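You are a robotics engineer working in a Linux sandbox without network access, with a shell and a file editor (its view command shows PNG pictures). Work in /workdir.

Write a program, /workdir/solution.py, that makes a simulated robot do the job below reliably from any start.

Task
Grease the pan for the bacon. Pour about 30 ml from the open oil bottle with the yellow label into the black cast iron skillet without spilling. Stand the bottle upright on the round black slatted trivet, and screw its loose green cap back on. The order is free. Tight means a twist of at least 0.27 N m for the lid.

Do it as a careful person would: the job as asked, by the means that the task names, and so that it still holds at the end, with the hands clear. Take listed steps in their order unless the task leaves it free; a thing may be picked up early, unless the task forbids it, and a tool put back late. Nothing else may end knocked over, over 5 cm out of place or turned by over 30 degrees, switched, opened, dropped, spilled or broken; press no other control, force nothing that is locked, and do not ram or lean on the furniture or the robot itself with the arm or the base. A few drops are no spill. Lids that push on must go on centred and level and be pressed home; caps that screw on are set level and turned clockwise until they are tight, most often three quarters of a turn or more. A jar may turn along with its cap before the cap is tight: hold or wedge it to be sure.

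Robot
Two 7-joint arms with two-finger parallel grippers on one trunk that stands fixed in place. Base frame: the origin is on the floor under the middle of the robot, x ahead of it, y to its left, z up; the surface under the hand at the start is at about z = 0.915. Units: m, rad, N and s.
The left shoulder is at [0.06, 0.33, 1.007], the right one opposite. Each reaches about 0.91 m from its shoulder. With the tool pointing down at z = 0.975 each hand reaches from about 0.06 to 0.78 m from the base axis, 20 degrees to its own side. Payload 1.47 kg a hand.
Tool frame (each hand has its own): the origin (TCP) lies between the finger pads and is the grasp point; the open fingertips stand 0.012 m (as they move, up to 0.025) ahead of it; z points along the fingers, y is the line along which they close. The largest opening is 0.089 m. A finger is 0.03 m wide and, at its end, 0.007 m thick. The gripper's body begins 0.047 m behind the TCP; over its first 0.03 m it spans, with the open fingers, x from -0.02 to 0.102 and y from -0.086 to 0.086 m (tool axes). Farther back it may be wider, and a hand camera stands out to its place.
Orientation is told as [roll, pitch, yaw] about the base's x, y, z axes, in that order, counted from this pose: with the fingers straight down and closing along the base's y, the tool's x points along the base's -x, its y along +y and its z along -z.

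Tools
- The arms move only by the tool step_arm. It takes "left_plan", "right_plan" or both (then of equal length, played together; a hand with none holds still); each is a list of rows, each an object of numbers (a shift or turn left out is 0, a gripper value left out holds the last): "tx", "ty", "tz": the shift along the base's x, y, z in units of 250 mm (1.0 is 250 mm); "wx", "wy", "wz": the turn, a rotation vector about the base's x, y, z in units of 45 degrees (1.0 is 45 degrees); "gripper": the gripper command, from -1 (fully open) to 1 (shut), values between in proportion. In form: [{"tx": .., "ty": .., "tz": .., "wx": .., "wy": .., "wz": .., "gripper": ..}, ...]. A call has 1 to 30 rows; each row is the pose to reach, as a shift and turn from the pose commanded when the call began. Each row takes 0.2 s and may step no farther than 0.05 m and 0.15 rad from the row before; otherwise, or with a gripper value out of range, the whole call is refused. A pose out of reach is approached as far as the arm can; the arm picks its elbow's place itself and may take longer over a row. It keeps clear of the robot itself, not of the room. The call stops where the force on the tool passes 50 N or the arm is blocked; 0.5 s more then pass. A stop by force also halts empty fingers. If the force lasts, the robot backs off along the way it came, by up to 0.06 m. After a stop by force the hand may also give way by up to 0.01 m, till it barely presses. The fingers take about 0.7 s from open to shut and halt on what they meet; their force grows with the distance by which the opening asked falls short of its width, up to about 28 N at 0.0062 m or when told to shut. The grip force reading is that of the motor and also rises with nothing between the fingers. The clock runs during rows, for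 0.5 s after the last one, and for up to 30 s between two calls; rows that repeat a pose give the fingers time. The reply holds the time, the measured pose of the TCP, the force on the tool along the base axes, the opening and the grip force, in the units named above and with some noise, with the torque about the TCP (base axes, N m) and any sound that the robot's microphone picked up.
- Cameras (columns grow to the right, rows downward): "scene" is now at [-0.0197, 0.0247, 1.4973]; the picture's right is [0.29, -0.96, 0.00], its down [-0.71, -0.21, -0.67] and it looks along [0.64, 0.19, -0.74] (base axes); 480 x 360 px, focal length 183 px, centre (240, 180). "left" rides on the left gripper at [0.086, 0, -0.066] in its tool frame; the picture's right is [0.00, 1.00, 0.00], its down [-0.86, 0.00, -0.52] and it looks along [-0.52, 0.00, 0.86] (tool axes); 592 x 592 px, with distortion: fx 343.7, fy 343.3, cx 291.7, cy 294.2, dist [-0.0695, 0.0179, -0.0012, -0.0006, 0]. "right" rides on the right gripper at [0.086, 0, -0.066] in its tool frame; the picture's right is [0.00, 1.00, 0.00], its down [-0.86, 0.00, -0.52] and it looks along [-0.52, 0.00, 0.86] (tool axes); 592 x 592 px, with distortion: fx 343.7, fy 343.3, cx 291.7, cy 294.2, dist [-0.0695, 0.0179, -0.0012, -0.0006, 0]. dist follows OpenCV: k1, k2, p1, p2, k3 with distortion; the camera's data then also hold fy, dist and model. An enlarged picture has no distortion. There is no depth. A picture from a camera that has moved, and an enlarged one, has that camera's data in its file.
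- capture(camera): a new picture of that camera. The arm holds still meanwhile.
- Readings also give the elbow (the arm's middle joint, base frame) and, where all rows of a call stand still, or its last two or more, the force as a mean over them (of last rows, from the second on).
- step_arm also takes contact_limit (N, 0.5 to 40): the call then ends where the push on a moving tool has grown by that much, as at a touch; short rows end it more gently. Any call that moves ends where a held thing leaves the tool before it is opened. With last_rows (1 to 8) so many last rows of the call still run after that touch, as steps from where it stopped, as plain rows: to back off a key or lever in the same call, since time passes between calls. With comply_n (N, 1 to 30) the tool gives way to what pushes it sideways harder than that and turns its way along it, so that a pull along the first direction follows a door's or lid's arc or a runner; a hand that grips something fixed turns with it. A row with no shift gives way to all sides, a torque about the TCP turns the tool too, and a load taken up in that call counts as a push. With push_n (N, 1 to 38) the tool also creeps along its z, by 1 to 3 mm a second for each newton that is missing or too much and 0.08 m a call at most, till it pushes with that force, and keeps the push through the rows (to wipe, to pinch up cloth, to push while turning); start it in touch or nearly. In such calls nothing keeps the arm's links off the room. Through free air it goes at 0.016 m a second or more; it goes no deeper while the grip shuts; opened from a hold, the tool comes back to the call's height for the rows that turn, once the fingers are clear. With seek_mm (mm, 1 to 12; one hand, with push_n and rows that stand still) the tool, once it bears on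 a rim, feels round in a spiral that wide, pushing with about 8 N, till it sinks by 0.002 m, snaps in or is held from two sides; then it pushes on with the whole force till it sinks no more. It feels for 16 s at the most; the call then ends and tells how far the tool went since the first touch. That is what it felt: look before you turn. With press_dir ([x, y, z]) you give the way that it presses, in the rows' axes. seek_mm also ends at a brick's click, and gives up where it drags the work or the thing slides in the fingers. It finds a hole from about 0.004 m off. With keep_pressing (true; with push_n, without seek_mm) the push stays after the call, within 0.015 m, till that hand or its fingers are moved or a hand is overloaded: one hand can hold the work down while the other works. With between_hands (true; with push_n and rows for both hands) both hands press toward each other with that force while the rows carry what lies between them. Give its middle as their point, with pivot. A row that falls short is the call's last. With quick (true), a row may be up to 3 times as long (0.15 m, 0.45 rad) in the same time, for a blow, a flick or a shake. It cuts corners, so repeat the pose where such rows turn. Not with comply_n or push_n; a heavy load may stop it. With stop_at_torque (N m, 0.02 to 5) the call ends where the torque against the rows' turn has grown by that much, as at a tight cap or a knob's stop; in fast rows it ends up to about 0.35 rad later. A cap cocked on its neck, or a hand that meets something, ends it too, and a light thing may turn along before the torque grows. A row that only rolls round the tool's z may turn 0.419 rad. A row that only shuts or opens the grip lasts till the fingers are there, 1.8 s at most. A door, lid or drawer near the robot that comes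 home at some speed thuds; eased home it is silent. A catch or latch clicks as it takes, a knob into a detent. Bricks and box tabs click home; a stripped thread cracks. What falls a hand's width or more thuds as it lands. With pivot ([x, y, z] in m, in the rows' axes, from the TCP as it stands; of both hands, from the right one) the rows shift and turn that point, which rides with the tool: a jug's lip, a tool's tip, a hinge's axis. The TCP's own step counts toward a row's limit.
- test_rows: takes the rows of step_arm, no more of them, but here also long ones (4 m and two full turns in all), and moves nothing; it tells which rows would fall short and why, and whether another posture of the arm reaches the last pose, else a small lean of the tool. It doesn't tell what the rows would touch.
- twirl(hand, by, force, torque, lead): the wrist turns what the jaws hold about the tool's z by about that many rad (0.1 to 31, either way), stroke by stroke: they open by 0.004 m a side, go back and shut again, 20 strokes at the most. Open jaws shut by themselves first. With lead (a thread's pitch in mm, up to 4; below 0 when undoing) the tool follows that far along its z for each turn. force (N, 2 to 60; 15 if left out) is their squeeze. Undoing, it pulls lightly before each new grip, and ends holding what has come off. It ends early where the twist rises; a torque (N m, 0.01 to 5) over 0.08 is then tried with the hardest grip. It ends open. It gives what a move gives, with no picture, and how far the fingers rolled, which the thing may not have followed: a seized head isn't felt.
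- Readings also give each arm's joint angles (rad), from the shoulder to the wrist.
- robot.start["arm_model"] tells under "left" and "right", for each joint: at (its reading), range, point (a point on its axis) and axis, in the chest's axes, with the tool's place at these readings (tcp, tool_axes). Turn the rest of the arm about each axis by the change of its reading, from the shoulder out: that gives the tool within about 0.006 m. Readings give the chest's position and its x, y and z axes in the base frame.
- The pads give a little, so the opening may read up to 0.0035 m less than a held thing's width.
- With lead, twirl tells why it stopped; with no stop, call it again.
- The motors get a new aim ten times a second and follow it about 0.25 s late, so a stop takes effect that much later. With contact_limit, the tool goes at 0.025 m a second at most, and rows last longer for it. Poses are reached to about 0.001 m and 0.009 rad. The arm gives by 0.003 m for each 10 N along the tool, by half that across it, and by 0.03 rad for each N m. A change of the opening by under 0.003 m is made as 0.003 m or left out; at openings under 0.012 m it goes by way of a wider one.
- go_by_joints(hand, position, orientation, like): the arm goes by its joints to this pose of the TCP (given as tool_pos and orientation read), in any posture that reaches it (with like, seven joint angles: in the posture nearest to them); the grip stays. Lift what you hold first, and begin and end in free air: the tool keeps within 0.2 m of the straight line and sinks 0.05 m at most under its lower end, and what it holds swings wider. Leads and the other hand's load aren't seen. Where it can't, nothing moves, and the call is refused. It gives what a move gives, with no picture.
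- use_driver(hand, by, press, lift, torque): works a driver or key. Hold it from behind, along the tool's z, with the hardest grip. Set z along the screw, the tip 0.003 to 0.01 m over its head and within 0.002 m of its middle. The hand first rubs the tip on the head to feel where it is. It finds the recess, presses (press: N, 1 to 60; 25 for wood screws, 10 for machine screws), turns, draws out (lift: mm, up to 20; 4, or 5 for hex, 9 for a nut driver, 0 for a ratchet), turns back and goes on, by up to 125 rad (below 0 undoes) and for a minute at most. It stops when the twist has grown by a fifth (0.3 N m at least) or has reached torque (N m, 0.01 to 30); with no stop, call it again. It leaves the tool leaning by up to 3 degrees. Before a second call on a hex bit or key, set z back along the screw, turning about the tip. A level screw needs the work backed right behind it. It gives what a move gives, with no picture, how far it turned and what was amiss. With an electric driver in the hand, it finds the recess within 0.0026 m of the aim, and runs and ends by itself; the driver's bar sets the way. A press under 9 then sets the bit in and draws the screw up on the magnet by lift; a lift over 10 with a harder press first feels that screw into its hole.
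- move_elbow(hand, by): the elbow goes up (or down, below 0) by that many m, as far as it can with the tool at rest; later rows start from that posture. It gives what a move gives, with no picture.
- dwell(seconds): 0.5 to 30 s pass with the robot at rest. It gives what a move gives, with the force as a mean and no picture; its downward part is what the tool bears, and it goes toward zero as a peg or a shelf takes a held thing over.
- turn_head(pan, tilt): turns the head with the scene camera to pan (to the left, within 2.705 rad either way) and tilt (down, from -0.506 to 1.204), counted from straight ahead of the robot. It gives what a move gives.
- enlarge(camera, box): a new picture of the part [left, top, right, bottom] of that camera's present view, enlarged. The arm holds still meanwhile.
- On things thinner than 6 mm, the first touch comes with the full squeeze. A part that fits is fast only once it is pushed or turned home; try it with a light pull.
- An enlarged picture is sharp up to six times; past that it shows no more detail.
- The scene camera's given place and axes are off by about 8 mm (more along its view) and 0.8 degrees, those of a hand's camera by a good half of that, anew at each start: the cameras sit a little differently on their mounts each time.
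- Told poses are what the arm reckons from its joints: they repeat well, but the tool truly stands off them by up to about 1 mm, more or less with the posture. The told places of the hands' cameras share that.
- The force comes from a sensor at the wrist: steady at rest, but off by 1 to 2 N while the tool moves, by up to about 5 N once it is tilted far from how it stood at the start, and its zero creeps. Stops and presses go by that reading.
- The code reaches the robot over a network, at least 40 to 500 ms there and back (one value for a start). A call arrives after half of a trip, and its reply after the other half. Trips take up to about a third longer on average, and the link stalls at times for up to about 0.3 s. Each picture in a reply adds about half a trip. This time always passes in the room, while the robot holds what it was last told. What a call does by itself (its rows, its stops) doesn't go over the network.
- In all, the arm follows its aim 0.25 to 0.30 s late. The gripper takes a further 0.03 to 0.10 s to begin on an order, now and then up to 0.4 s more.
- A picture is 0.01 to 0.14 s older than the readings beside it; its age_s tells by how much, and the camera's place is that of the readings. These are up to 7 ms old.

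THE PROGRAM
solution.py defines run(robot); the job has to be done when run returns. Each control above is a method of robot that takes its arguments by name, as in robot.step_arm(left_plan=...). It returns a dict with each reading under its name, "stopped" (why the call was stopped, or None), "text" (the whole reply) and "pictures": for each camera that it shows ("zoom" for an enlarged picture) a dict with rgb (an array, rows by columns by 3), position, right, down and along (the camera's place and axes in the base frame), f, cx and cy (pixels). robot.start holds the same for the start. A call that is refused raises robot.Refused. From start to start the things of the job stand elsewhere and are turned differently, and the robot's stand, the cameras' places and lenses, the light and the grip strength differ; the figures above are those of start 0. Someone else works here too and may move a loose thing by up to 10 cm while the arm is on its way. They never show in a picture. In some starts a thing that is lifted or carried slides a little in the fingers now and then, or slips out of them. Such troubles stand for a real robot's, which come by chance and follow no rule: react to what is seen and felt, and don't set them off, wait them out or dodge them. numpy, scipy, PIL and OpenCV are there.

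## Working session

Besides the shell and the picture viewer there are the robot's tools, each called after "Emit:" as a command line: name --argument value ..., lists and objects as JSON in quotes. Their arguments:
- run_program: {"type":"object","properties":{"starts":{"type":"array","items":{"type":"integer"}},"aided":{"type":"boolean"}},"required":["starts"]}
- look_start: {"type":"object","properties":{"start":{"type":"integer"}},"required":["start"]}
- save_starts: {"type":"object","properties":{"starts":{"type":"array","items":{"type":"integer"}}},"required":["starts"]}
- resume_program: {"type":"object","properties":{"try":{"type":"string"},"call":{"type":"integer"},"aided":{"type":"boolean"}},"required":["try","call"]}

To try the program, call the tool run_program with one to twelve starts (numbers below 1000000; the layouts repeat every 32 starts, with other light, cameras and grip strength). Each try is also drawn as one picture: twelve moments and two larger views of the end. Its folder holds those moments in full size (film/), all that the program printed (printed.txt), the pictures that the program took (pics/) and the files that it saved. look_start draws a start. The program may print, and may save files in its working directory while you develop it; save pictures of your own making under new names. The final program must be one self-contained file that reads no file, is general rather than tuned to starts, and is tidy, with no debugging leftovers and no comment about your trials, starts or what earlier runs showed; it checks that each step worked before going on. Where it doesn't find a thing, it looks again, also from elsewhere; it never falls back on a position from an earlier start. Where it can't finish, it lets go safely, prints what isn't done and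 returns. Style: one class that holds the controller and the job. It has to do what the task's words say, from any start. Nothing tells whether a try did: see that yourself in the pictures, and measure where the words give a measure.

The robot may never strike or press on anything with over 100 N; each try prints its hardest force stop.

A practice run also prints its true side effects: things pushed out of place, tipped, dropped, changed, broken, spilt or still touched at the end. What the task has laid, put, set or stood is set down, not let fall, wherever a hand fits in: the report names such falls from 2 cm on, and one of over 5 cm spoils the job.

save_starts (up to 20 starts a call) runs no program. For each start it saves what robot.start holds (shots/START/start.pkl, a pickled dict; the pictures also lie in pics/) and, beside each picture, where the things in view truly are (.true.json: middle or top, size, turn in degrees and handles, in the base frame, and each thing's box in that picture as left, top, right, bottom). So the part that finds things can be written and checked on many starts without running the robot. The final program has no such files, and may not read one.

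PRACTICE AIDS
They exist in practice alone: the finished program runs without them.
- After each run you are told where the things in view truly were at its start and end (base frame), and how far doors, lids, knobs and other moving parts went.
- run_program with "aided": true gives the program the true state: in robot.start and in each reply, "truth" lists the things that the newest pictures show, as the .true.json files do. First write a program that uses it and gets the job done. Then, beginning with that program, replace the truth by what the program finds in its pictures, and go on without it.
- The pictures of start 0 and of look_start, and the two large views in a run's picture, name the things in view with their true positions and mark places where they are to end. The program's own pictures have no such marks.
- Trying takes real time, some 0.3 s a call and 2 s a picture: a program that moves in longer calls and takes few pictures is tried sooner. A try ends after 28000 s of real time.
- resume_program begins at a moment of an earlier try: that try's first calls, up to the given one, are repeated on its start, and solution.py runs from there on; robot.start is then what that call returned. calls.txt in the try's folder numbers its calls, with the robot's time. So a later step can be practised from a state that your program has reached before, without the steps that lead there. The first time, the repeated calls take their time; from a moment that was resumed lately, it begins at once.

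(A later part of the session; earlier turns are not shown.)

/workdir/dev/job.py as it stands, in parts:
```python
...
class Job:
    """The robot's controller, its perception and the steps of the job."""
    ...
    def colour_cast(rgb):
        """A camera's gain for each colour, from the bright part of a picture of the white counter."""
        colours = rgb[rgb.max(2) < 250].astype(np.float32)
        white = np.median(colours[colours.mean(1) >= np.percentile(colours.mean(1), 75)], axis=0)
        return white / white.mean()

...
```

```bash
cd /workdir; sed -n 780,1095p dev/job.py
```

```text
            self.dose(np.radians(steeper), seconds)
            lost_ml = (full_weight - self.weight(1.0)) / OIL_NEWTON_PER_ML
            pan, tint = self.floor_tint(pan, yaw)
            added = max(0.0, self.puddle_ml(tint) - self.poured_ml)
            self.poured_ml += added
            if self.poured_ml > TARGET_ML - 1.5 or lost_ml > self.poured_ml + 150 or self.tilt() > steepest:
                break
            flowing = flowing or added > 0.5
            if flowing:
                flow = added / (seconds + 0.2)
                boost = 0.5 if flow < 1.5 else 0.0
                steeper = added / OIL_ML_PER_DEGREE + boost
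                seconds = float(np.clip(0.9 * (TARGET_ML - self.poured_ml) / (flow + 5 * boost) - 0.2, 0.2, 2.0))
            else:
                steeper, seconds = 1.0, 1.0
        return abs(self.poured_ml - TARGET_ML) < 6

    def pour(self):
        if self.poured_ml > TARGET_ML - 4:
            return self.poured_ml < TARGET_ML + 6
        pan = self.find_pan()
        self.rest_left()
        self.take_bottle()
        # The fuller the bottle, the sooner the oil reaches its mouth.
        onset = np.radians(np.clip(84.3 - 2.8 * (self.weight(1.0) - 6.44), 70, 88))
        yaw = self.pouring_yaw(pan)
        self.carry(self.pouring_place(pan, yaw), yaw)
        if self.slide() > 0.03:
            raise RuntimeError("the bottle has slid too far to pour from it")
        pan = self.watch_pan(pan)
        place = self.pouring_place(pan, yaw)
        self.move("right", self.at(place, self.place("right")[2]), self.sideways(yaw, 0.5), spin=0.3)
        self.move("right", place, self.sideways(yaw, onset - np.radians(7)), spin=0.25)
        enough = self.meter_oil(self.aim(pan, yaw), yaw, onset + np.radians(10))
        self.stand_upright()
        self.rest_left()
        return enough

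    # ---------------------------------------------------------------- the cap

    def see_cap_in_hand(self, view):
        """Note how far under the TCP the held cap's middle now is; False if the fingers do not hold it."""
        place, axes = self.place("left"), self.axes("left")
        cap = self.fit_cap(view, place + 0.012 * axes[:, 2], [0, 0.004, 0.02], axes @ TOOL_DOWN)
        if cap is None or not 0.03 < self.state["left_width"] < 0.042:
            return False
        self.cap_depth = (cap - place) @ axes[:, 2] - 0.001
        return True

    def check_cap(self):
        """Make sure that the cap is still held, and see where; returns the picture."""
        view = self.view("left")
        if not self.see_cap_in_hand(view):
            raise RuntimeError("the cap has left the fingers")
        return view

    def grip_cap(self, cap, axes, z):
        """Come down on the cap, looking again on the way, and shut the fingers; True if they hold it."""
        self.grip("left", FULL_OPENING)
        for height in (1.11, 0.985, 0.985):
            self.move("left", self.at(cap, height), axes, within=0.03)
            before, cap = cap, self.fit_loose_cap(self.view("left"), cap, [0.12, 0.12, 0])
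            if cap is None or self.apart(cap, before) > 0.04:
                return False
            if height < 1 and self.apart(cap, before) < 0.008:
                self.grip("left", 0.062)
                if not self.glide("left", self.at(cap, z), axes, speed=0.03, contact_limit=6):
                    self.cap_held = self.grip("left", 0.0) > 0.012
                break
        return self.cap_held

    def centre_cap(self):
        """Grip the lying cap again at right angles, which centres it; returns whether it is upright, None if lost."""
        width, middle = self.state["left_width"], self.at(self.place("left"), CAP_GRIP_Z)
        self.grip("left", 0.056)
        self.settle("left", middle, self.downward(CAP_YAWS[1]))
        if 0.012 < min(width, self.grip("left", 0.0)) < 0.03:
            return False
        view = self.view("left")
        if not self.see_cap_in_hand(view):
            return None
        # Upside down it shows its hollow, which is much darker than its outer wall.
        top = self.place("left") + (CAP_HEIGHT / 2 - self.cap_depth - 0.001) * UP
        far = CAP_YAWS[1] + 0.6 * HALF_CIRCLE
        bands = (np.r_[self.arc(0.006, 0.0, far), self.arc(0.009, 0.0, far)],
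                 np.r_[self.arc(-CAP_RADIUS, -0.006, far), self.arc(-CAP_RADIUS, -0.01, far)])
        face, wall = (np.median(self.sample(view, self.smooth(view, 1.0)[..., 0], top + band[None])) for band in bands)
        return bool(self.cap_depth > 0.011 and wall + 4 < 2.1 * (face + 4))

    def lower_cap(self, spot, axes=None):
        """Carry the held cap to a spot and down on to the counter there."""
        far = self.apart(self.place("left"), spot) > 0.06
        self.rise("left", 1.13 if far else 0.96, speed=0.08)
        for z in (1.13, 0.96) if far else (0.96,):
            self.move("left", self.at(spot, z), axes, within=0.03)
        self.glide("left", self.at(spot, CAP_GRIP_Z - 0.005), speed=0.02, contact_limit=3)

    def put_cap_down(self, spot):
        """Set the cap down on the counter, if the hand holds it, and open the fingers."""
        if self.cap_held and self.state["left_width"] > 0.012:
            self.lower_cap(spot)
        self.grip("left", FULL_OPENING)
        self.cap_held = False

    def tip_cap(self, spot):
        """Give the held cap a quarter turn towards upright by laying the hand over, and leave it at `spot`."""
        yaw = CAP_YAWS[1] - np.pi
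        before, after = (self.sideways(yaw, pitch=np.radians(slant - 90)) for slant in (-25, 65))
        self.lower_cap(spot, self.downward(CAP_YAWS[0] if self.state["left_width"] < 0.03 else CAP_YAWS[1]))
        place = self.at(self.place("left"), COUNTER + 0.029) + 0.007 * self.sideways(yaw)[:, 2]
        self.grip("left", 0.056)
        self.settle("left", place, before)
        self.grip("left", 0.0)
        self.move("left", place + 0.02 * UP, speed=0.04)
        self.move("left", place + 0.02 * UP, after, spin=0.3)
        self.glide("left", self.at(place, COUNTER + 0.02), speed=0.006, contact_limit=2.5)
        self.grip("left", self.state["left_width"] + 0.006)
        self.cap_held = False

    def take_cap(self):
        """Lift the cap upright, centred and well up between the fingers, however it lies."""
        for attempt in range(12):
            self.rest_left()
            cap, counter = self.find_cap(), [self.look(0.0)]
            dx, dy = cap[:2] - SHOULDER["left"]
            if np.hypot(dx, dy) > 0.635:
                # With the fingers slanting outwards the hand reaches farther, and can fetch the cap nearer.
                if self.grip_cap(cap, self.sideways(np.arctan2(dy, dx), pitch=np.radians(-50)), COUNTER + 0.03):
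                    self.put_cap_down(self.find_free_spot(counter, TIPPING_SPOT, 0.15, cap))
            elif self.grip_cap(cap, self.downward(CAP_YAWS[0]), CAP_GRIP_Z):
                upright = self.centre_cap()
                if upright:
                    self.glide("left", self.at(self.place("left"), 0.98), speed=0.05)
                    if self.see_cap_in_hand(self.view("left")) and self.cap_depth < 0.021 + 0.0005 * attempt:
                        return
                elif upright is not None:
                    self.tip_cap(self.find_free_spot(counter, TIPPING_SPOT, 0.27, cap))
            self.put_cap_down(self.place("left"))
        raise RuntimeError("the cap could not be picked up")

    def locate_neck(self):
        """The neck's place under the held cap. Two looks from different sides cancel the camera's error."""
        near, seen, turns = self.place("right"), [], []
        for yaw in (CAP_YAWS[1], CAP_YAWS[0], 0.9, 2.5):
            axes = self.downward(yaw)
            self.move("left", self.at(near, CAP_ON_RIM_Z + self.cap_depth + 0.03), axes)
            neck = self.fit_standing_neck(self.check_cap(), near, 0.022)
            if neck is not None:
                near, seen, turns = neck, seen + [neck[:2]], turns + [axes[:2, :2]]
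            if len(seen) == 2:
                return seen[1] - turns[1] @ np.linalg.solve(turns[0] - turns[1], seen[0] - seen[1])
        raise RuntimeError("the bottle's neck is not seen under the cap")

    def cap_is_seated(self):
        self.check_cap()
        return self.place("left")[2] - self.cap_depth < CAP_ON_RIM_Z - 0.006

    def seat_cap(self, neck):
        """Lower the cap over the neck, feeling round for the way in if it lands on the rim; True if it is on."""
        axes = self.downward(CAP_YAWS[0])
        self.settle("left", self.at(neck, CAP_ON_RIM_Z + self.cap_depth + 0.008), axes)
        self.check_cap()
        if not self.glide("left", self.at(neck, CAP_ON_RIM_Z + self.cap_depth - 0.02), speed=0.01, contact_limit=5):
            return False
        if self.cap_is_seated():
            return True
        self.rows("left", [(NOUGHT, NOUGHT)] * 3, push_n=6, seek_mm=4)
        return self.cap_is_seated()

    def tighten_cap(self, neck, least_turn):
        """Grip the seated cap anew and turn it clockwise; True if it gets tight, and not before `least_turn`."""
        self.grip("left", 0.046)
        self.cap_held, self.capped = False, True
        self.settle("left", self.at(neck, CAP_TURN_Z), self.downward(CAP_YAWS[0]))
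        turned = 0.0
        for _ in range(2):
            reply = self.call("twirl", hand="left", by=10.0, force=20, torque=TIGHT_TWIST, lead=3)
            turned += abs(reply["fingers rolled"])
            if reply["stopped"]:
                return "torque asked" in reply["stopped"] and turned >= least_turn
        return False

    def take_cap_off(self):
        self.call("twirl", hand="left", by=-7.0, force=40, lead=-3)
        self.grip("left", 0.0)
        if self.glide("left", self.place("left") + 0.04 * UP, speed=0.02, contact_limit=6):
            raise RuntimeError("the cap is stuck on the neck")
        self.cap_held, self.capped = True, False
        self.check_cap()

    def cap_bottle(self):
        if self.capped:
            return False
        self.carry(RIGHT_WAIT)
        spot = self.find_free_spot(self.views(), cap=self.find_cap())
        self.take_cap()
        self.rise("left", 1.13)
        self.move("left", self.at(spot, 1.25) + [-0.02, 0.17, 0.0], within=0.02)
        self.carry(spot)
        self.set_down(COUNTER)
        # Held gently and pressed on to the counter, the bottle stands plumb and does not rock under the cap.
        if not (self.grip_anew(BOTTLE_GRIPS[0]) and self.lower_until(-10.0)):
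            raise RuntimeError("the bottle could not be held down for capping")
        for least_turn in (2.0, 2.0, 0.0, 0.0):
            neck = self.locate_neck()
            if not self.seat_cap(neck):
                self.rise("left", self.place("left")[2] + 0.03, speed=0.03)
            elif self.tighten_cap(neck, least_turn):
                self.grip("left", FULL_OPENING)
                self.rest_left()
                return self.see_neck(self.place("right"))[0] is not None
            else:
                self.take_cap_off()
                self.rest_left()
        raise RuntimeError("the cap could not be screwed on")

    # ---------------------------------------------------------------- the trivet

    def is_over_trivet(self, within):
        """Look at the trivet past the held bottle and note where it now is; True if the bottle is over its middle."""
        self.face(self.trivet)
        seen = self.fit_trivet(self.view("scene"), self.trivet, [0.128, 0.128, 0], 0.22)
        self.trivet = seen if seen is not None and self.apart(seen, self.trivet) < 0.06 else None
        return self.trivet is not None and self.apart(self.trivet, self.place("right")) < within

    def put_bottle_away(self):
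        self.have_bottle_lifted()
        for attempt in range(6):
            if self.trivet is None:
                self.rest_right()
                self.trivet = self.find_trivet()
            self.carry(self.trivet)
            if self.is_over_trivet(0.007 + 0.003 * attempt):
                self.set_down(TRIVET_TOP)
                if self.is_over_trivet(0.025):
                    break
        else:
            raise RuntimeError("the bottle could not be centred on the trivet")
        self.release_bottle()
        self.rest_right()
        neck, _ = self.see_neck(self.trivet, TRIVET_TOP)
        if neck is None:
            # The resting fingers may hide the cap from the head.
            self.glide("right", self.place("right") + 0.06 * UP)
            neck, _ = self.see_neck(self.trivet, TRIVET_TOP)
        return neck is not None and self.apart(neck, self.trivet) < 0.04

    # ---------------------------------------------------------------- the whole job

    def clear_bottle(self):
        """Take the right hand, with the bottle if it holds it, out of the left hand's way."""
        if self.bottle_held and self.check_hold():
            self.carry(RIGHT_WAIT)
        else:
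            self.rest_right()

    def return_cap(self):
        if self.cap_held:
            self.rest_left()
            self.guarded(self.clear_bottle)
            self.put_cap_down(self.find_free_spot(self.views()))
        self.grip("left", FULL_OPENING)

    def return_bottle(self):
        self.clear_bottle()
        if self.bottle_held:
            self.carry(self.find_free_spot(self.views()))
            self.set_down(COUNTER)
            self.release_bottle()

    def guarded(self, step):
        """Run a step; returns what it returns, or None after reporting what broke it off."""
        try:
            return step()
        except (RuntimeError, self.robot.Refused) as trouble:
            print("Trouble:", trouble)
            return None

    def let_go(self):
        """Set what the hands hold down on bare counter, and take both hands out of the way."""
        for _ in range(3):
            for step in (self.stand_upright, self.return_cap, self.rest_left, self.return_bottle, self.rest_right):
                self.guarded(step)
            if not (self.bottle_held or self.cap_held):
                return

    def persist(self, step):
        """Do a part of the job, anew each time that it is broken off; True if it got done."""
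        for _ in range(6):
            done = self.guarded(step)
            if done:
                return True
            if done is not None:
                break
            if self.cap_held and self.state["left_width"] < 0.012:
                self.cap_held = False
                self.guarded(self.rest_left)
            else:
                self.let_go()
        self.let_go()
        return False

    def run(self):
        parts = {"pour the oil": self.pour, "screw the cap on": self.cap_bottle,
                 "stand the bottle on the trivet": self.put_bottle_away}
        self.guarded(self.get_ready)
        not_done = [name for name, step in parts.items() if not self.persist(step)]
        print(f"About {self.poured_ml:.0f} ml of oil are in the skillet.")
        print("Not done: " + ", ".join(not_done) + "." if not_done else "All done.")


def run(robot):
    with warnings.catch_warnings():
        warnings.filterwarnings("ignore", message="Gimbal lock")
        Job(robot).run()
```

```bash
cd /workdir; cat dev/harness.py; cat dev/sumr.py; cat dev/seq.py; cat dev/ends.py; cat dev/green_eval.py
```

```text
# ---- development harness
import pickle as _pk, traceback as _tb
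np.set_printoptions(precision=4, suppress=True, linewidth=200)
_LOG = open('trace.txt', 'w')
def _fmt(x):
    if isinstance(x, dict): return '<view %s>' % x.get('n')
    if isinstance(x, np.ndarray): return str(np.round(x, 4).tolist()) if x.size <= 3 else '<arr>'
    if isinstance(x, (tuple, list)): return '(' + ','.join(_fmt(i) for i in x) + ')'
    if callable(x): return (x.__qualname__.split('.') + ['f'])[1]
    if isinstance(x, (float, np.floating)): return '%.4g' % x
    return str(x)[:70]
_D = [0]
def _log(s, *a): _LOG.write('%6.1f %s%s\n' % (s.state['time_s'], ' ' * _D[0], ' '.join(map(str, a)))); _LOG.flush()
def _trace(name, static=False):
    f = getattr(Job, name)
    def g(s, *a, **k):
        _D[0] += 1
        try: r = f(*a, **k) if static else f(s, *a, **k)
        finally: _D[0] -= 1
        _log(s, name, _fmt(a[:1] if name == 'search' else a), '->', _fmt(r)); return r
    setattr(Job, name, g)
for _n in [n for n, f in vars(Job).items() if callable(f) and not isinstance(f, staticmethod) and n not in ('__init__', 'run', 'call', 'place', 'axes', 'stance', 'greenness', 'neck_height', 'slide', 'right_yaw', 'fit_standing_neck', 'search', 'look', 'guarded', 'rows', 'move', 'view', 'sample', 'balanced', 'neck_model', 'foot_under_hand', 'tilt', 'views', 'close_up', 'floor_tint', 'fit_neck', 'glide', 'turn_head', 'calibrate_hand_camera', 'pouring_place', 'rise', 'see_neck', 'settle', 'fit_cap', 'check_cap')]: _trace(_n)
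_search = Job.search
def _s(s, score, centre, spans, step, least, axes=np.eye(3)):
    p = _search(s, score, centre, spans, step, -1e9, axes); v = float(score(p[None])[0])
    _log(s, ' search', _fmt(score), _fmt(p), '%.2f' % v, '' if v > least else 'LOW')
    return p if v > least else None
Job.search = _s
_tb_, _su = Job.watch_pan, Job.stand_upright
def _lvl(s, tag):
    o = s.robot.r.capture(camera='right'); v = o['pictures']['right']
    _pk.dump(dict(pic={k: x for k, x in v.items() if k != 'rgb'}, png=cv2.imencode('.png', v['rgb'])[1], truth=o.get('truth'), mount=s.mount['right'], st={k: x for k, x in s.state.items() if k not in ('pictures', 'truth', 'text', 'arm_model')}), open(tag + '.pkl', 'wb')); s.robot.n += 1
def _wp(s, pan):
    r = _tb_(s, pan)
    if s.bottle_held and s.tilt() < 0.1 and s.poured_ml == 0: _lvl(s, 'level0')
    return r
_pour = Job.pour
def _p(s):
    r = _pour(s); _lvl(s, 'level1'); return r
Job.watch_pan, Job.pour = _wp, _p
_view, _call = Job.view, Job.call
_N = [0]; _MEM = {}; _C = [0]
def _truth(s, T):
    for t in T or []:
        n = t['name'].split()[-1]
        if n in ('bottle', 'lid', 'trivet', 'skillet', 'mill') and 'centre' in t:
            key = (t['centre'], t.get('yaw'), t.get('tilt')); old = _MEM.get(n)
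            if old is None or np.abs(np.subtract(old[0], key[0])).max() > 0.0015 or old[2] != key[2]:
                _MEM[n] = key; h = 'left' if n == 'lid' else 'right'; p, R = s.place(h), s.axes(h); rel = (np.array(t['centre']) - p) @ R
                _log(s, 'TRUE', n, *key, ('in hand %s' % _fmt(rel)) if np.linalg.norm(rel) < 0.1 else '')
def _v(s, camera, box=None):
    v = _view(s, camera, box); _N[0] += 1; v['n'] = _N[0]
    _pk.dump(dict(pic={k: x for k, x in v.items() if k != 'rgb'}, png=cv2.imencode('.png', v['rgb'])[1], truth=s.robot.truth, camera=camera, st={k: x for k, x in s.state.items() if k not in ('pictures', 'truth', 'text', 'arm_model')}), open('v%03d.pkl' % _N[0], 'wb'))
    _truth(s, s.robot.truth); return v
def _c(s, control, **k):
    o = _call(s, control, **k)
    extra = [l for l in o['text'].split('\n') if not l.startswith(('right_', 'left_', 'chest', 'head', 'time', 'left joints', 'right joints'))]
    if o['stopped'] or extra: _log(s, 'CALL', s.robot.n, control, _fmt(s.place('right')), _fmt(s.place('left')), str(extra or o['stopped'])[:330])
    return o
Job.view, Job.call = _v, _c
class _Proxy:
    def __init__(s, r): s.r = r; s.start = r.start; s.Refused = r.Refused; s.truth = None; s.n = 0
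    def __getattr__(s, name):
        def f(**k):
            s.n += 1; o = getattr(s.r, name)(**k)
            if name in ('capture', 'enlarge'): s.truth = o.get('truth')
            return o
        return f
_run = run
def run(robot):
    try: _run(_Proxy(robot))
    except Exception: _tb.print_exc()
import sys,glob,re,collections
for d in sorted(glob.glob('/workdir/runs/%s_*'%sys.argv[1])):
    L=open(d+'/trace.txt').read().split('\n'); sc=collections.defaultdict(list); ev=[]; pud=[]
    for l in L:
        m=re.search(r'search (\w+) \[.*\] (-?[\d.]+) ?(LOW)?',l)
        if m: sc[m[1]].append(float(m[2]))
        if m and m[3]: ev.append('%s LOW %s@%s'%(m[1],m[2],l.split()[0]))
        if 'twirl' in l: ev.append('twirl '+str(re.findall(r'rolled: (-?[\d.]+)',l))+('' if 'torque asked' in l else l[l.index('stopp'):][:80] if 'stopp' in l else ' nostop')+' z'+re.findall(r', ([\d.]+)\] \[\'',l)[0])
        elif 'since the first touch' in l: ev.append('seek'+re.findall(r'touch: (\[.*?\])',l)[0])
        elif 'CALL' in l and 'changed by as much' not in l: ev.append(l[:6]+l[l.rindex('] [')+2:][:130])
        if 'puddle_ml' in l: pud.append('%.0f'%float(l.split()[-1]))
        if 'TRUE bottle' in l and 'in hand' in l:
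            h=eval(l[l.index('in hand')+8:])
            if abs(h[0]-0.031)>0.005 or abs(h[2])>0.007: ev.append('slid%s@%s'%([round(x*1e3) for x in h],l.split()[0]))
        if '-> False' in l and not 'lower_until' in l: ev.append(l.split()[1]+' False@'+l.split()[0])
    print(d[-9:],' '.join('%s %.2f'%(k.replace('fit_','')[:6],min(x for x in v if x>0.0 or len(v)==1)) for k,v in sc.items()),'|',','.join(pud))
    print('    ','; '.join(ev)[:900]); t=open(d+'/printed.txt').read()
    if 'Trouble' in t or 'Not done' in t: print('    ',t[:600])
import sys, glob, os
ab={'step_arm':'s','capture':'C','enlarge':'E','dwell':'d','go_by_joints':'J','turn_head':'h','twirl':'T'}
for d in sorted(glob.glob('/workdir/runs/%s_start*'%sys.argv[1]), key=lambda s:int(s.split('start')[1])):
    L=[l.split() for l in open(d+'/calls.txt') if l.strip() and l.split()[0].isdigit()]
    s=''.join(ab.get(l[3],'?') for l in L)
    import re
    s=re.sub(r'(?:sdE)+',lambda m:'[%d]'%(len(m.group(0))//3),s)
    print('%5s'%d.split('start')[1],s)
import glob, os, json, cv2, numpy as np, sys
tiles=[]
for d in sorted(glob.glob('/workdir/runs/%s_start*'%sys.argv[1]), key=lambda s:int(s.split('start')[1])):
    end=cv2.resize(cv2.imread(sorted(glob.glob(d+'/film/*.png'))[-1]),(320,240))
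    best=None
    for z in sorted(glob.glob(d+'/pics/*_zoom.json')):
        j=json.load(open(z))
        if j['position'][0]>0.3 and j['position'][1]>0.05: best=z
    im=cv2.imread(best.replace('.json','.png')); im=cv2.resize((255*(im/255.)**0.55).astype(np.uint8),(240,240))
    t=np.hstack([end,im]); cv2.putText(t,d.split('_')[1],(5,18),0,0.6,(0,255,255),2); tiles.append(t)
while len(tiles)%3: tiles.append(tiles[0]*0)
cv2.imwrite('/workdir/dev/ends.png',np.vstack([np.hstack(tiles[i:i+3]) for i in range(0,len(tiles),3)]))
import sys, glob, json, cv2, numpy as np, importlib.util
from multiprocessing import Pool
def mod(p):
    spec = importlib.util.spec_from_file_location('j', p); M = importlib.util.module_from_spec(spec); spec.loader.exec_module(M); return M
OLD, NEW = mod('/workdir/dev/job_v9.py'), mod('/workdir/dev/job.py')
def load(f, cam):
    v = json.load(open(f[:-3] + 'json')); v['rgb'] = np.ascontiguousarray(cv2.imread(f)[..., ::-1])
    v['axes'] = np.array([v['right'], v['down'], v['along']], float); v['eye'] = np.array(v['position'], float); v['camera'] = cam
    return v
def one(d):
    cv2.setNumThreads(1)
    class R: start = {'pictures': {c: load(d + '/pics/000_%s.png' % c, c) for c in ('scene', 'left', 'right')}}
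    J = [M.Job(R) for M in (OLD, NEW)]; out = []
    for j in J:
        j.S = []
        def search(score, centre, spans, step, least, axes=np.eye(3), j=j):
            q = type(j).search(j, score, centre, spans, step, -9, axes); v = float(score(q[None])[0]); j.S.append(v); return q if v > least else None
        j.search = search
    sc = sorted(glob.glob(d + '/pics/*_scene.png'))
    for f in sc[1:3] + sc[6:9:2] + sc[-1:]:
        v = load(f, 'scene'); r = []
        for j, (c, s) in zip(J, (([0.44, 0.1], [0.3, 0.6, 0]), ([0.44, 0.22], [0.3, 0.72, 0]))):
            j.S.clear(); r.append((j.fit_loose_cap(v, c, s), list(j.S)))
        out.append(('cap', d[14:], f[-13:-10], r))
    for f in sorted(glob.glob(d + '/pics/*_zoom.png'))[:3]:
        v = load(f, 'scene'); h, w = v['rgb'].shape[:2]
        ray = np.array([(w / 2 - v['cx']) / v['f'], (h / 2 - v['cy']) / v['f'], 1]) @ v['axes']; near = v['eye'] + ray * (1.1695 - v['eye'][2]) / ray[2]; r = []
        for j in J:
            j.S.clear(); r.append((j.fit_ring(v, near, [0.04, 0.04, 0]), list(j.S)))
        out.append(('ring', d[14:], f[-12:-9], r))
    return out + [('cast', d[14:], '', J[1].cast)]
if __name__ == '__main__':
    D = [d for n in ('030', '031', '034', '035', '036', '047') for d in sorted(glob.glob('/workdir/runs/%s_*' % n))]
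    R = sum(Pool(8).map(one, D), [])
    C = np.array([c for r in R if r[0] == 'cast' for c in r[3].values()]); print('cast range', C.min(0), C.max(0))
    for kind in ('cap', 'ring'):
        X = [r for r in R if r[0] == kind]; print(kind, len(X))
        for i in (0, 1):
            f = [r[3][i][1][0] for r in X if r[3][i][0] is not None]; n = [max(r[3][i][1]) for r in X if r[3][i][0] is None]
            print('  found', len(f), np.percentile(f, [0, 2, 10, 50]).round(2), 'not', len(n), np.percentile(n, [50, 90, 100]).round(2))
        for r in X:
            a, b = r[3][0][0], r[3][1][0]
            if (a is None) != (b is None) or (a is not None and np.linalg.norm(a - b) > 0.005): print('  differs', r[1], r[2], [(None if p is None else p.round(3).tolist(), np.round(s, 2).tolist()) for p, s in r[3]])
```

```bash
cd /workdir; cat > /tmp/cc.py <<'E'
import glob,cv2,numpy as np,importlib.util
spec = importlib.util.spec_from_file_location('j', '/workdir/dev/job.py'); M = importlib.util.module_from_spec(spec); spec.loader.exec_module(M)
R={c:[] for c in ('scene','left','right')}
for n in ('030','031','034','035','036','047'):
  for d in sorted(glob.glob('/workdir/runs/%s_*'%n)):
    for c in R:
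        rgb=cv2.imread(d+'/pics/000_%s.png'%c)[...,::-1]
        R[c].append((M.Job.colour_cast(rgb),d))
for c in R:
    C=np.array([r[0] for r in R[c]]); print(c,np.percentile(C,[0,5,50,95,100],axis=0).round(2).T.tolist())
    for r in R[c]:
        if abs(r[0]-1).max()>0.11: print('  ',r[1],r[0].round(2))
E
python /tmp/cc.py
```

```text
scene [[0.92, 0.96, 1.0, 1.04, 1.08], [0.99, 1.0, 1.01, 1.02, 1.02], [0.92, 0.95, 0.99, 1.04, 1.07]]
left [[0.9, 0.95, 1.01, 1.04, 1.05], [0.99, 1.0, 1.01, 1.02, 1.03], [0.94, 0.95, 0.98, 1.03, 1.07]]
right [[0.94, 0.95, 1.01, 1.05, 1.23], [1.0, 1.0, 1.01, 1.02, 1.03], [0.77, 0.94, 0.98, 1.04, 1.05]]
   /workdir/runs/031_start28813 [1.23 1.   0.77]
```

View /workdir/runs/031_start28813/pics/000_right.png

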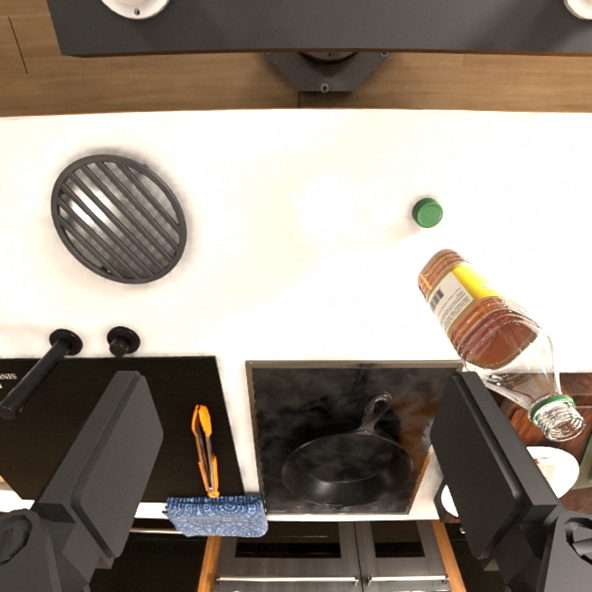

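```bash
cd /workdir; python - <<'E'
s=open('dev/job.py').read()
old="""        colours = rgb[rgb.max(2) < 250].astype(np.float32)
        white"""
new="""        colours = rgb[(rgb.max(2) < 250) & (rgb.min(2) >= 0.75 * rgb.max(2))].astype(np.float32) + 1
        white"""
assert old in s
s=s.replace(old,new)
open('dev/job.py','w').write(s)
E
python /tmp/cc.py; cat dev/job.py dev/harness.py > solution.py; python -c "import ast;ast.parse(open('solution.py').read())"
```

```text
scene [[0.91, 0.96, 1.0, 1.04, 1.07], [0.99, 1.0, 1.01, 1.02, 1.02], [0.93, 0.95, 0.99, 1.04, 1.07]]
left [[0.9, 0.95, 1.01, 1.04, 1.05], [0.99, 1.0, 1.01, 1.02, 1.03], [0.95, 0.95, 0.99, 1.03, 1.08]]
right [[0.94, 0.95, 1.01, 1.05, 1.05], [1.0, 1.0, 1.01, 1.02, 1.03], [0.93, 0.94, 0.98, 1.04, 1.05]]
```

Emit:
run_program --starts '[18,806006,800000,807007,30,116,15,103,3202,12]' --aided true

```text
start 18: the program ran to its end; ended at 363 s after 182 calls; force stops 0; side effects: none; picture: runs/055_start18/film.png
truly, at the start (base frame, m): sunflower oil bottle middle [0.475, 0.059, 1.051], turned -134.0 degrees; cast iron skillet middle [0.822, -0.05, 0.954], turned 39.0 degrees; trivet top [0.37, -0.232, 0.933], turned -114.0 degrees; trivet middle [0.37, -0.232, 0.924], turned -114.0 degrees; lid middle [0.36, -0.03, 0.924], turned -90.0 degrees; pepper mill middle [0.4, 0.4, 1.005], turned -90.0 degrees
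truly, at the end (base frame, m): sunflower oil bottle middle [0.372, -0.228, 1.069], turned -100.0 degrees; cast iron skillet middle [0.822, -0.05, 0.954], turned 39.0 degrees; lid middle [0.372, -0.228, 1.201], turned -78.0 degrees; pepper mill middle [0.4, 0.4, 1.005], turned -90.0 degrees; trivet middle [0.37, -0.232, 0.924], turned -114.0 degrees
truly, parts that move: disposer button slides from 0 (shut) to 6 (open) mm: -0 at the start, -0 to -0 on the way, -0 at the end; soap pump slides from 0 (shut) to 14 (open) mm: -0 at the start, -0 to -0 on the way, -0 at the end
About 31 ml of oil are in the skillet.
All done.

start 806006: the program ran to its end; ended at 322 s after 190 calls; force stops 0; side effects: none; picture: runs/055_start806006/film.png
truly, at the start (base frame, m): sunflower oil bottle middle [0.466, 0.287, 1.051], turned -145.0 degrees; cast iron skillet middle [0.899, -0.048, 0.954], turned -1.0 degrees; trivet top [0.358, -0.326, 0.933], turned -34.0 degrees; trivet middle [0.358, -0.326, 0.924], turned -34.0 degrees; lid middle [0.36, 0.02, 0.924], turned -90.0 degrees; soap pump middle [0.584, -0.562, 1.053], slid to -0.0 (shut 0.0, open 0.014); soap spout collar middle [0.584, -0.546, 1.031], turned to 0.0 degrees (shut 0.0, open 60.0); pepper mill middle [0.4, 0.45, 1.005], turned -90.0 degrees
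truly, at the end (base frame, m): sunflower oil bottle middle [0.361, -0.317, 1.069], turned -154.0 degrees; cast iron skillet middle [0.899, -0.048, 0.954], turned -1.0 degrees; lid middle [0.361, -0.317, 1.201], turned -90.0 degrees; pepper mill middle [0.4, 0.45, 1.005], turned -90.0 degrees; trivet middle [0.358, -0.326, 0.924], turned -34.0 degrees; soap pump middle [0.584, -0.562, 1.053], slid to -0.0 (shut 0.0, open 0.014); soap spout collar middle [0.584, -0.546, 1.031], turned to 0.0 degrees (shut 0.0, open 60.0); disposer button middle [0.578, -0.442, 0.933], slid to -0.0 (shut 0.0, open 0.006)
truly, parts that move: soap pump slides from 0 (shut) to 14 (open) mm: -0 at the start, -0 to -0 on the way, -0 at the end; soap spout collar turns from 0 (shut) to 60 (open) degrees: 0 at the start, 0 to 0 on the way, 0 at the end; disposer button slides from 0 (shut) to 6 (open) mm: -0 at the start, -0 to -0 on the way, -0 at the end
About 29 ml of oil are in the skillet.
All done.

start 800000: the program ran to its end; ended at 324 s after 206 calls; force stops 0; side effects: none; picture: runs/055_start800000/film.png
truly, at the start (base frame, m): sunflower oil bottle middle [0.443, 0.144, 1.051], turned 51.0 degrees; cast iron skillet middle [0.772, 0.05, 0.954], turned 39.0 degrees; trivet top [0.35, -0.093, 0.933], turned 85.0 degrees; trivet middle [0.35, -0.093, 0.924], turned 85.0 degrees; lid middle [0.31, 0.07, 0.924], turned -90.0 degrees
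truly, at the end (base frame, m): sunflower oil bottle middle [0.346, -0.094, 1.069], turned 96.0 degrees; cast iron skillet middle [0.772, 0.05, 0.954], turned 39.0 degrees; lid middle [0.346, -0.094, 1.201], turned -51.0 degrees; pepper mill middle [0.35, 0.5, 1.005], turned -90.0 degrees; soap pump middle [0.534, -0.512, 1.053], slid to -0.0 (shut 0.0, open 0.014); disposer button middle [0.528, -0.392, 0.933], slid to -0.0 (shut 0.0, open 0.006); trivet middle [0.35, -0.093, 0.924], turned 85.0 degrees
truly, parts that move: soap pump slides from 0 (shut) to 14 (open) mm: -0 at the start, -0 to -0 on the way, -0 at the end; soap spout collar turns from 0 (shut) to 60 (open) degrees: 0 at the start, 0 to 0 on the way, 0 at the end; disposer button slides from 0 (shut) to 6 (open) mm: -0 at the start, -0 to -0 on the way, -0 at the end
About 34 ml of oil are in the skillet.
All done.

start 807007: the program ran to its end; ended at 281 s after 170 calls; force stops 0; side effects: none; picture: runs/055_start807007/film.png
truly, at the start (base frame, m): sunflower oil bottle middle [0.395, 0.189, 1.051], turned 83.0 degrees; cast iron skillet middle [0.849, -0.03, 0.954], turned 4.0 degrees; trivet top [0.419, -0.121, 0.933], turned 59.0 degrees; trivet middle [0.419, -0.121, 0.924], turned 59.0 degrees; lid middle [0.36, 0.07, 0.924], turned -90.0 degrees
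truly, at the end (base frame, m): sunflower oil bottle middle [0.407, -0.12, 1.069], turned 83.0 degrees; cast iron skillet middle [0.849, -0.03, 0.954], turned 4.0 degrees; lid middle [0.407, -0.12, 1.201], turned -79.0 degrees; pepper mill middle [0.4, 0.5, 1.005], turned -90.0 degrees; soap pump middle [0.584, -0.512, 1.053], slid to -0.0 (shut 0.0, open 0.014); trivet middle [0.419, -0.121, 0.924], turned 59.0 degrees; disposer button middle [0.578, -0.392, 0.933], slid to -0.0 (shut 0.0, open 0.006)
truly, parts that move: soap pump slides from 0 (shut) to 14 (open) mm: -0 at the start, -0 to -0 on the way, -0 at the end; soap spout collar turns from 0 (shut) to 60 (open) degrees: 0 at the start, 0 to 0 on the way, 0 at the end; disposer button slides from 0 (shut) to 6 (open) mm: -0 at the start, -0 to -0 on the way, -0 at the end
About 31 ml of oil are in the skillet.
All done.

start 30: the program ran to its end; ended at 354 s after 182 calls; force stops 0; side effects: none; picture: runs/055_start30/film.png
truly, at the start (base frame, m): sunflower oil bottle middle [0.427, 0.16, 1.051], turned 177.0 degrees; cast iron skillet middle [0.955, -0.213, 0.954], turned -6.0 degrees; trivet top [0.54, -0.236, 0.933], turned -162.0 degrees; lid middle [0.51, -0.08, 0.924], turned -90.0 degrees
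truly, at the end (base frame, m): sunflower oil bottle middle [0.545, -0.236, 1.069], turned 146.0 degrees; cast iron skillet middle [0.955, -0.213, 0.954], turned -6.0 degrees; lid middle [0.545, -0.236, 1.201], turned -107.0 degrees; trivet middle [0.54, -0.236, 0.924], turned -162.0 degrees; pepper mill middle [0.55, 0.35, 1.005], turned -90.0 degrees
truly, parts that move: disposer button slides from 0 (shut) to 6 (open) mm: -0 at the start, -0 to -0 on the way, -0 at the end; soap pump slides from 0 (shut) to 14 (open) mm: -0 at the start, -0 to -0 on the way, -0 at the end; soap spout collar turns from 0 (shut) to 60 (open) degrees: 0 at the start, 0 to 0 on the way, 0 at the end
About 29 ml of oil are in the skillet.
All done.

start 116: the program ran to its end; ended at 413 s after 222 calls; force stops 0; side effects: none; picture: runs/055_start116/film.png
truly, at the start (base frame, m): sunflower oil bottle middle [0.405, 0.332, 1.051], turned -30.0 degrees; cast iron skillet middle [0.819, -0.094, 0.954], turned 7.0 degrees; trivet top [0.429, -0.273, 0.933], turned -130.0 degrees; trivet middle [0.429, -0.273, 0.924], turned -130.0 degrees; soap pump middle [0.584, -0.562, 1.053], slid to -0.0 (shut 0.0, open 0.014); soap spout collar middle [0.584, -0.546, 1.031], turned to 0.0 degrees (shut 0.0, open 60.0); disposer button middle [0.578, -0.442, 0.933], slid to -0.0 (shut 0.0, open 0.006); lid middle [0.36, 0.02, 0.924], turned -90.0 degrees
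truly, at the end (base frame, m): sunflower oil bottle middle [0.434, -0.262, 1.069], turned -66.0 degrees; cast iron skillet middle [0.819, -0.094, 0.954], turned 7.0 degrees; lid middle [0.434, -0.262, 1.201], turned -98.0 degrees; pepper mill middle [0.4, 0.45, 1.005], turned -90.0 degrees; trivet middle [0.429, -0.273, 0.924], turned -130.0 degrees; soap pump middle [0.584, -0.562, 1.053], slid to -0.0 (shut 0.0, open 0.014); disposer button middle [0.578, -0.442, 0.933], slid to -0.0 (shut 0.0, open 0.006)
truly, parts that move: soap pump slides from 0 (shut) to 14 (open) mm: -0 at the start, -0 to -0 on the way, -0 at the end; soap spout collar turns from 0 (shut) to 60 (open) degrees: 0 at the start, 0 to 0 on the way, 0 at the end; disposer button slides from 0 (shut) to 6 (open) mm: -0 at the start, -0 to -0 on the way, -0 at the end
About 31 ml of oil are in the skillet.
All done.

start 15: the program ran to its end; ended at 304 s after 182 calls; force stops 0; side effects: none; picture: runs/055_start15/film.png
truly, at the start (base frame, m): sunflower oil bottle middle [0.454, 0.316, 1.051], turned 133.0 degrees; cast iron skillet middle [0.75, 0.034, 0.954], turned 179.0 degrees; trivet top [0.357, -0.234, 0.933], turned 21.0 degrees; soap pump middle [0.534, -0.512, 1.053], slid to -0.0 (shut 0.0, open 0.014); soap spout collar middle [0.534, -0.496, 1.031], turned to 0.0 degrees (shut 0.0, open 60.0); trivet middle [0.357, -0.234, 0.924], turned 21.0 degrees; lid middle [0.31, 0.07, 0.924], turned -90.0 degrees; disposer button middle [0.528, -0.392, 0.933], slid to -0.0 (shut 0.0, open 0.006); pepper mill middle [0.35, 0.5, 1.005], turned -90.0 degrees
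truly, at the end (base frame, m): sunflower oil bottle middle [0.355, -0.229, 1.069], turned 132.0 degrees; cast iron skillet middle [0.75, 0.034, 0.954], turned 179.0 degrees; lid middle [0.355, -0.229, 1.201], turned -75.0 degrees; pepper mill middle [0.35, 0.5, 1.005], turned -90.0 degrees; soap pump middle [0.534, -0.512, 1.053], slid to -0.0 (shut 0.0, open 0.014); soap spout collar middle [0.534, -0.496, 1.031], turned to 0.0 degrees (shut 0.0, open 60.0); trivet middle [0.357, -0.234, 0.924], turned 21.0 degrees; disposer button middle [0.528, -0.392, 0.933], slid to -0.0 (shut 0.0, open 0.006)
truly, parts that move: soap pump slides from 0 (shut) to 14 (open) mm: -0 at the start, -0 to -0 on the way, -0 at the end; soap spout collar turns from 0 (shut) to 60 (open) degrees: 0 at the start, 0 to 0 on the way, 0 at the end; disposer button slides from 0 (shut) to 6 (open) mm: -0 at the start, -0 to -0 on the way, -0 at the end; hob minus key slides from 0 (shut) to 2 (open) mm: -0 at the start, -0 to -0 on the way, -0 at the end; hob plus key slides from 0 (shut) to 2 (open) mm: -0 at the start, -0 to -0 on the way, -0 at the end; large zone key slides from 0 (shut) to 2 (open) mm: -0 at the start, -0 to -0 on the way, -0 at the end
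About 32 ml of oil are in the skillet.
All done.

start 103: the program ran to its end; ended at 289 s after 182 calls; force stops 0; side effects: none; picture: runs/055_start103/film.png
truly, at the start (base frame, m): sunflower oil bottle middle [0.475, 0.147, 1.051], turned 15.0 degrees; cast iron skillet middle [0.858, -0.124, 0.954], turned -1.0 degrees; trivet top [0.398, -0.422, 0.933], turned -141.0 degrees; lid middle [0.36, -0.03, 0.924], turned -90.0 degrees; pepper mill middle [0.4, 0.4, 1.005], turned -90.0 degrees
truly, at the end (base frame, m): sunflower oil bottle middle [0.409, -0.399, 1.069], turned -4.0 degrees; cast iron skillet middle [0.858, -0.124, 0.954], turned -1.0 degrees; trivet top [0.398, -0.422, 0.933], turned -141.0 degrees; lid middle [0.409, -0.399, 1.201], turned -120.0 degrees; pepper mill middle [0.4, 0.4, 1.005], turned -90.0 degrees; trivet middle [0.398, -0.422, 0.924], turned -141.0 degrees
truly, parts that move: disposer button slides from 0 (shut) to 6 (open) mm: -0 at the start, -0 to -0 on the way, -0 at the end; soap pump slides from 0 (shut) to 14 (open) mm: -0 at the start, -0 to -0 on the way, -0 at the end
About 30 ml of oil are in the skillet.
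All done.

start 3202: the program ran to its end; ended at 384 s after 204 calls; force stops 0; side effects: none; picture: runs/055_start3202/film.png
truly, at the start (base frame, m): sunflower oil bottle middle [0.454, 0.197, 1.051], turned 109.0 degrees; cast iron skillet middle [0.965, -0.213, 0.954], turned -6.0 degrees; trivet top [0.567, -0.331, 0.933], turned 133.0 degrees; pepper mill middle [0.5, 0.3, 1.005], turned -90.0 degrees; lid middle [0.46, -0.13, 0.924], turned -90.0 degrees
truly, at the end (base frame, m): sunflower oil bottle middle [0.566, -0.327, 1.069], turned 84.0 degrees; cast iron skillet middle [0.965, -0.213, 0.954], turned -6.0 degrees; lid middle [0.566, -0.327, 1.201], turned -116.0 degrees; trivet middle [0.567, -0.331, 0.924], turned 133.0 degrees; pepper mill middle [0.5, 0.3, 1.005], turned -90.0 degrees
truly, parts that move: disposer button slides from 0 (shut) to 6 (open) mm: -0 at the start, -0 to -0 on the way, -0 at the end; soap pump slides from 0 (shut) to 14 (open) mm: -0 at the start, -0 to -0 on the way, -0 at the end
About 30 ml of oil are in the skillet.
All done.

start 12: the program ran to its end; ended at 317 s after 177 calls; force stops 0; side effects: none; picture: runs/055_start12/film.png
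truly, at the start (base frame, m): sunflower oil bottle middle [0.444, 0.152, 1.051], turned -119.0 degrees; cast iron skillet middle [0.765, -0.053, 0.954], turned 175.0 degrees; trivet top [0.418, -0.184, 0.933], turned -116.0 degrees; lid middle [0.31, 0.02, 0.924], turned -90.0 degrees; trivet middle [0.418, -0.184, 0.924], turned -116.0 degrees; pepper mill middle [0.35, 0.45, 1.005], turned -90.0 degrees
truly, at the end (base frame, m): sunflower oil bottle middle [0.419, -0.186, 1.069], turned -104.0 degrees; cast iron skillet middle [0.765, -0.053, 0.954], turned 175.0 degrees; lid middle [0.419, -0.186, 1.201], turned -81.0 degrees; pepper mill middle [0.35, 0.45, 1.005], turned -90.0 degrees; trivet middle [0.418, -0.184, 0.924], turned -116.0 degrees; soap pump middle [0.534, -0.562, 1.053], slid to -0.0 (shut 0.0, open 0.014); disposer button middle [0.528, -0.442, 0.933], slid to -0.0 (shut 0.0, open 0.006)
truly, parts that move: soap pump slides from 0 (shut) to 14 (open) mm: -0 at the start, -0 to -0 on the way, -0 at the end; disposer button slides from 0 (shut) to 6 (open) mm: -0 at the start, -0 to -0 on the way, -0 at the end; large zone key slides from 0 (shut) to 2 (open) mm: -0 at the start, -0 to -0 on the way, -0 at the end; hob minus key slides from 0 (shut) to 2 (open) mm: -0 at the start, -0 to -0 on the way, -0 at the end
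About 31 ml of oil are in the skillet.
All done.
```

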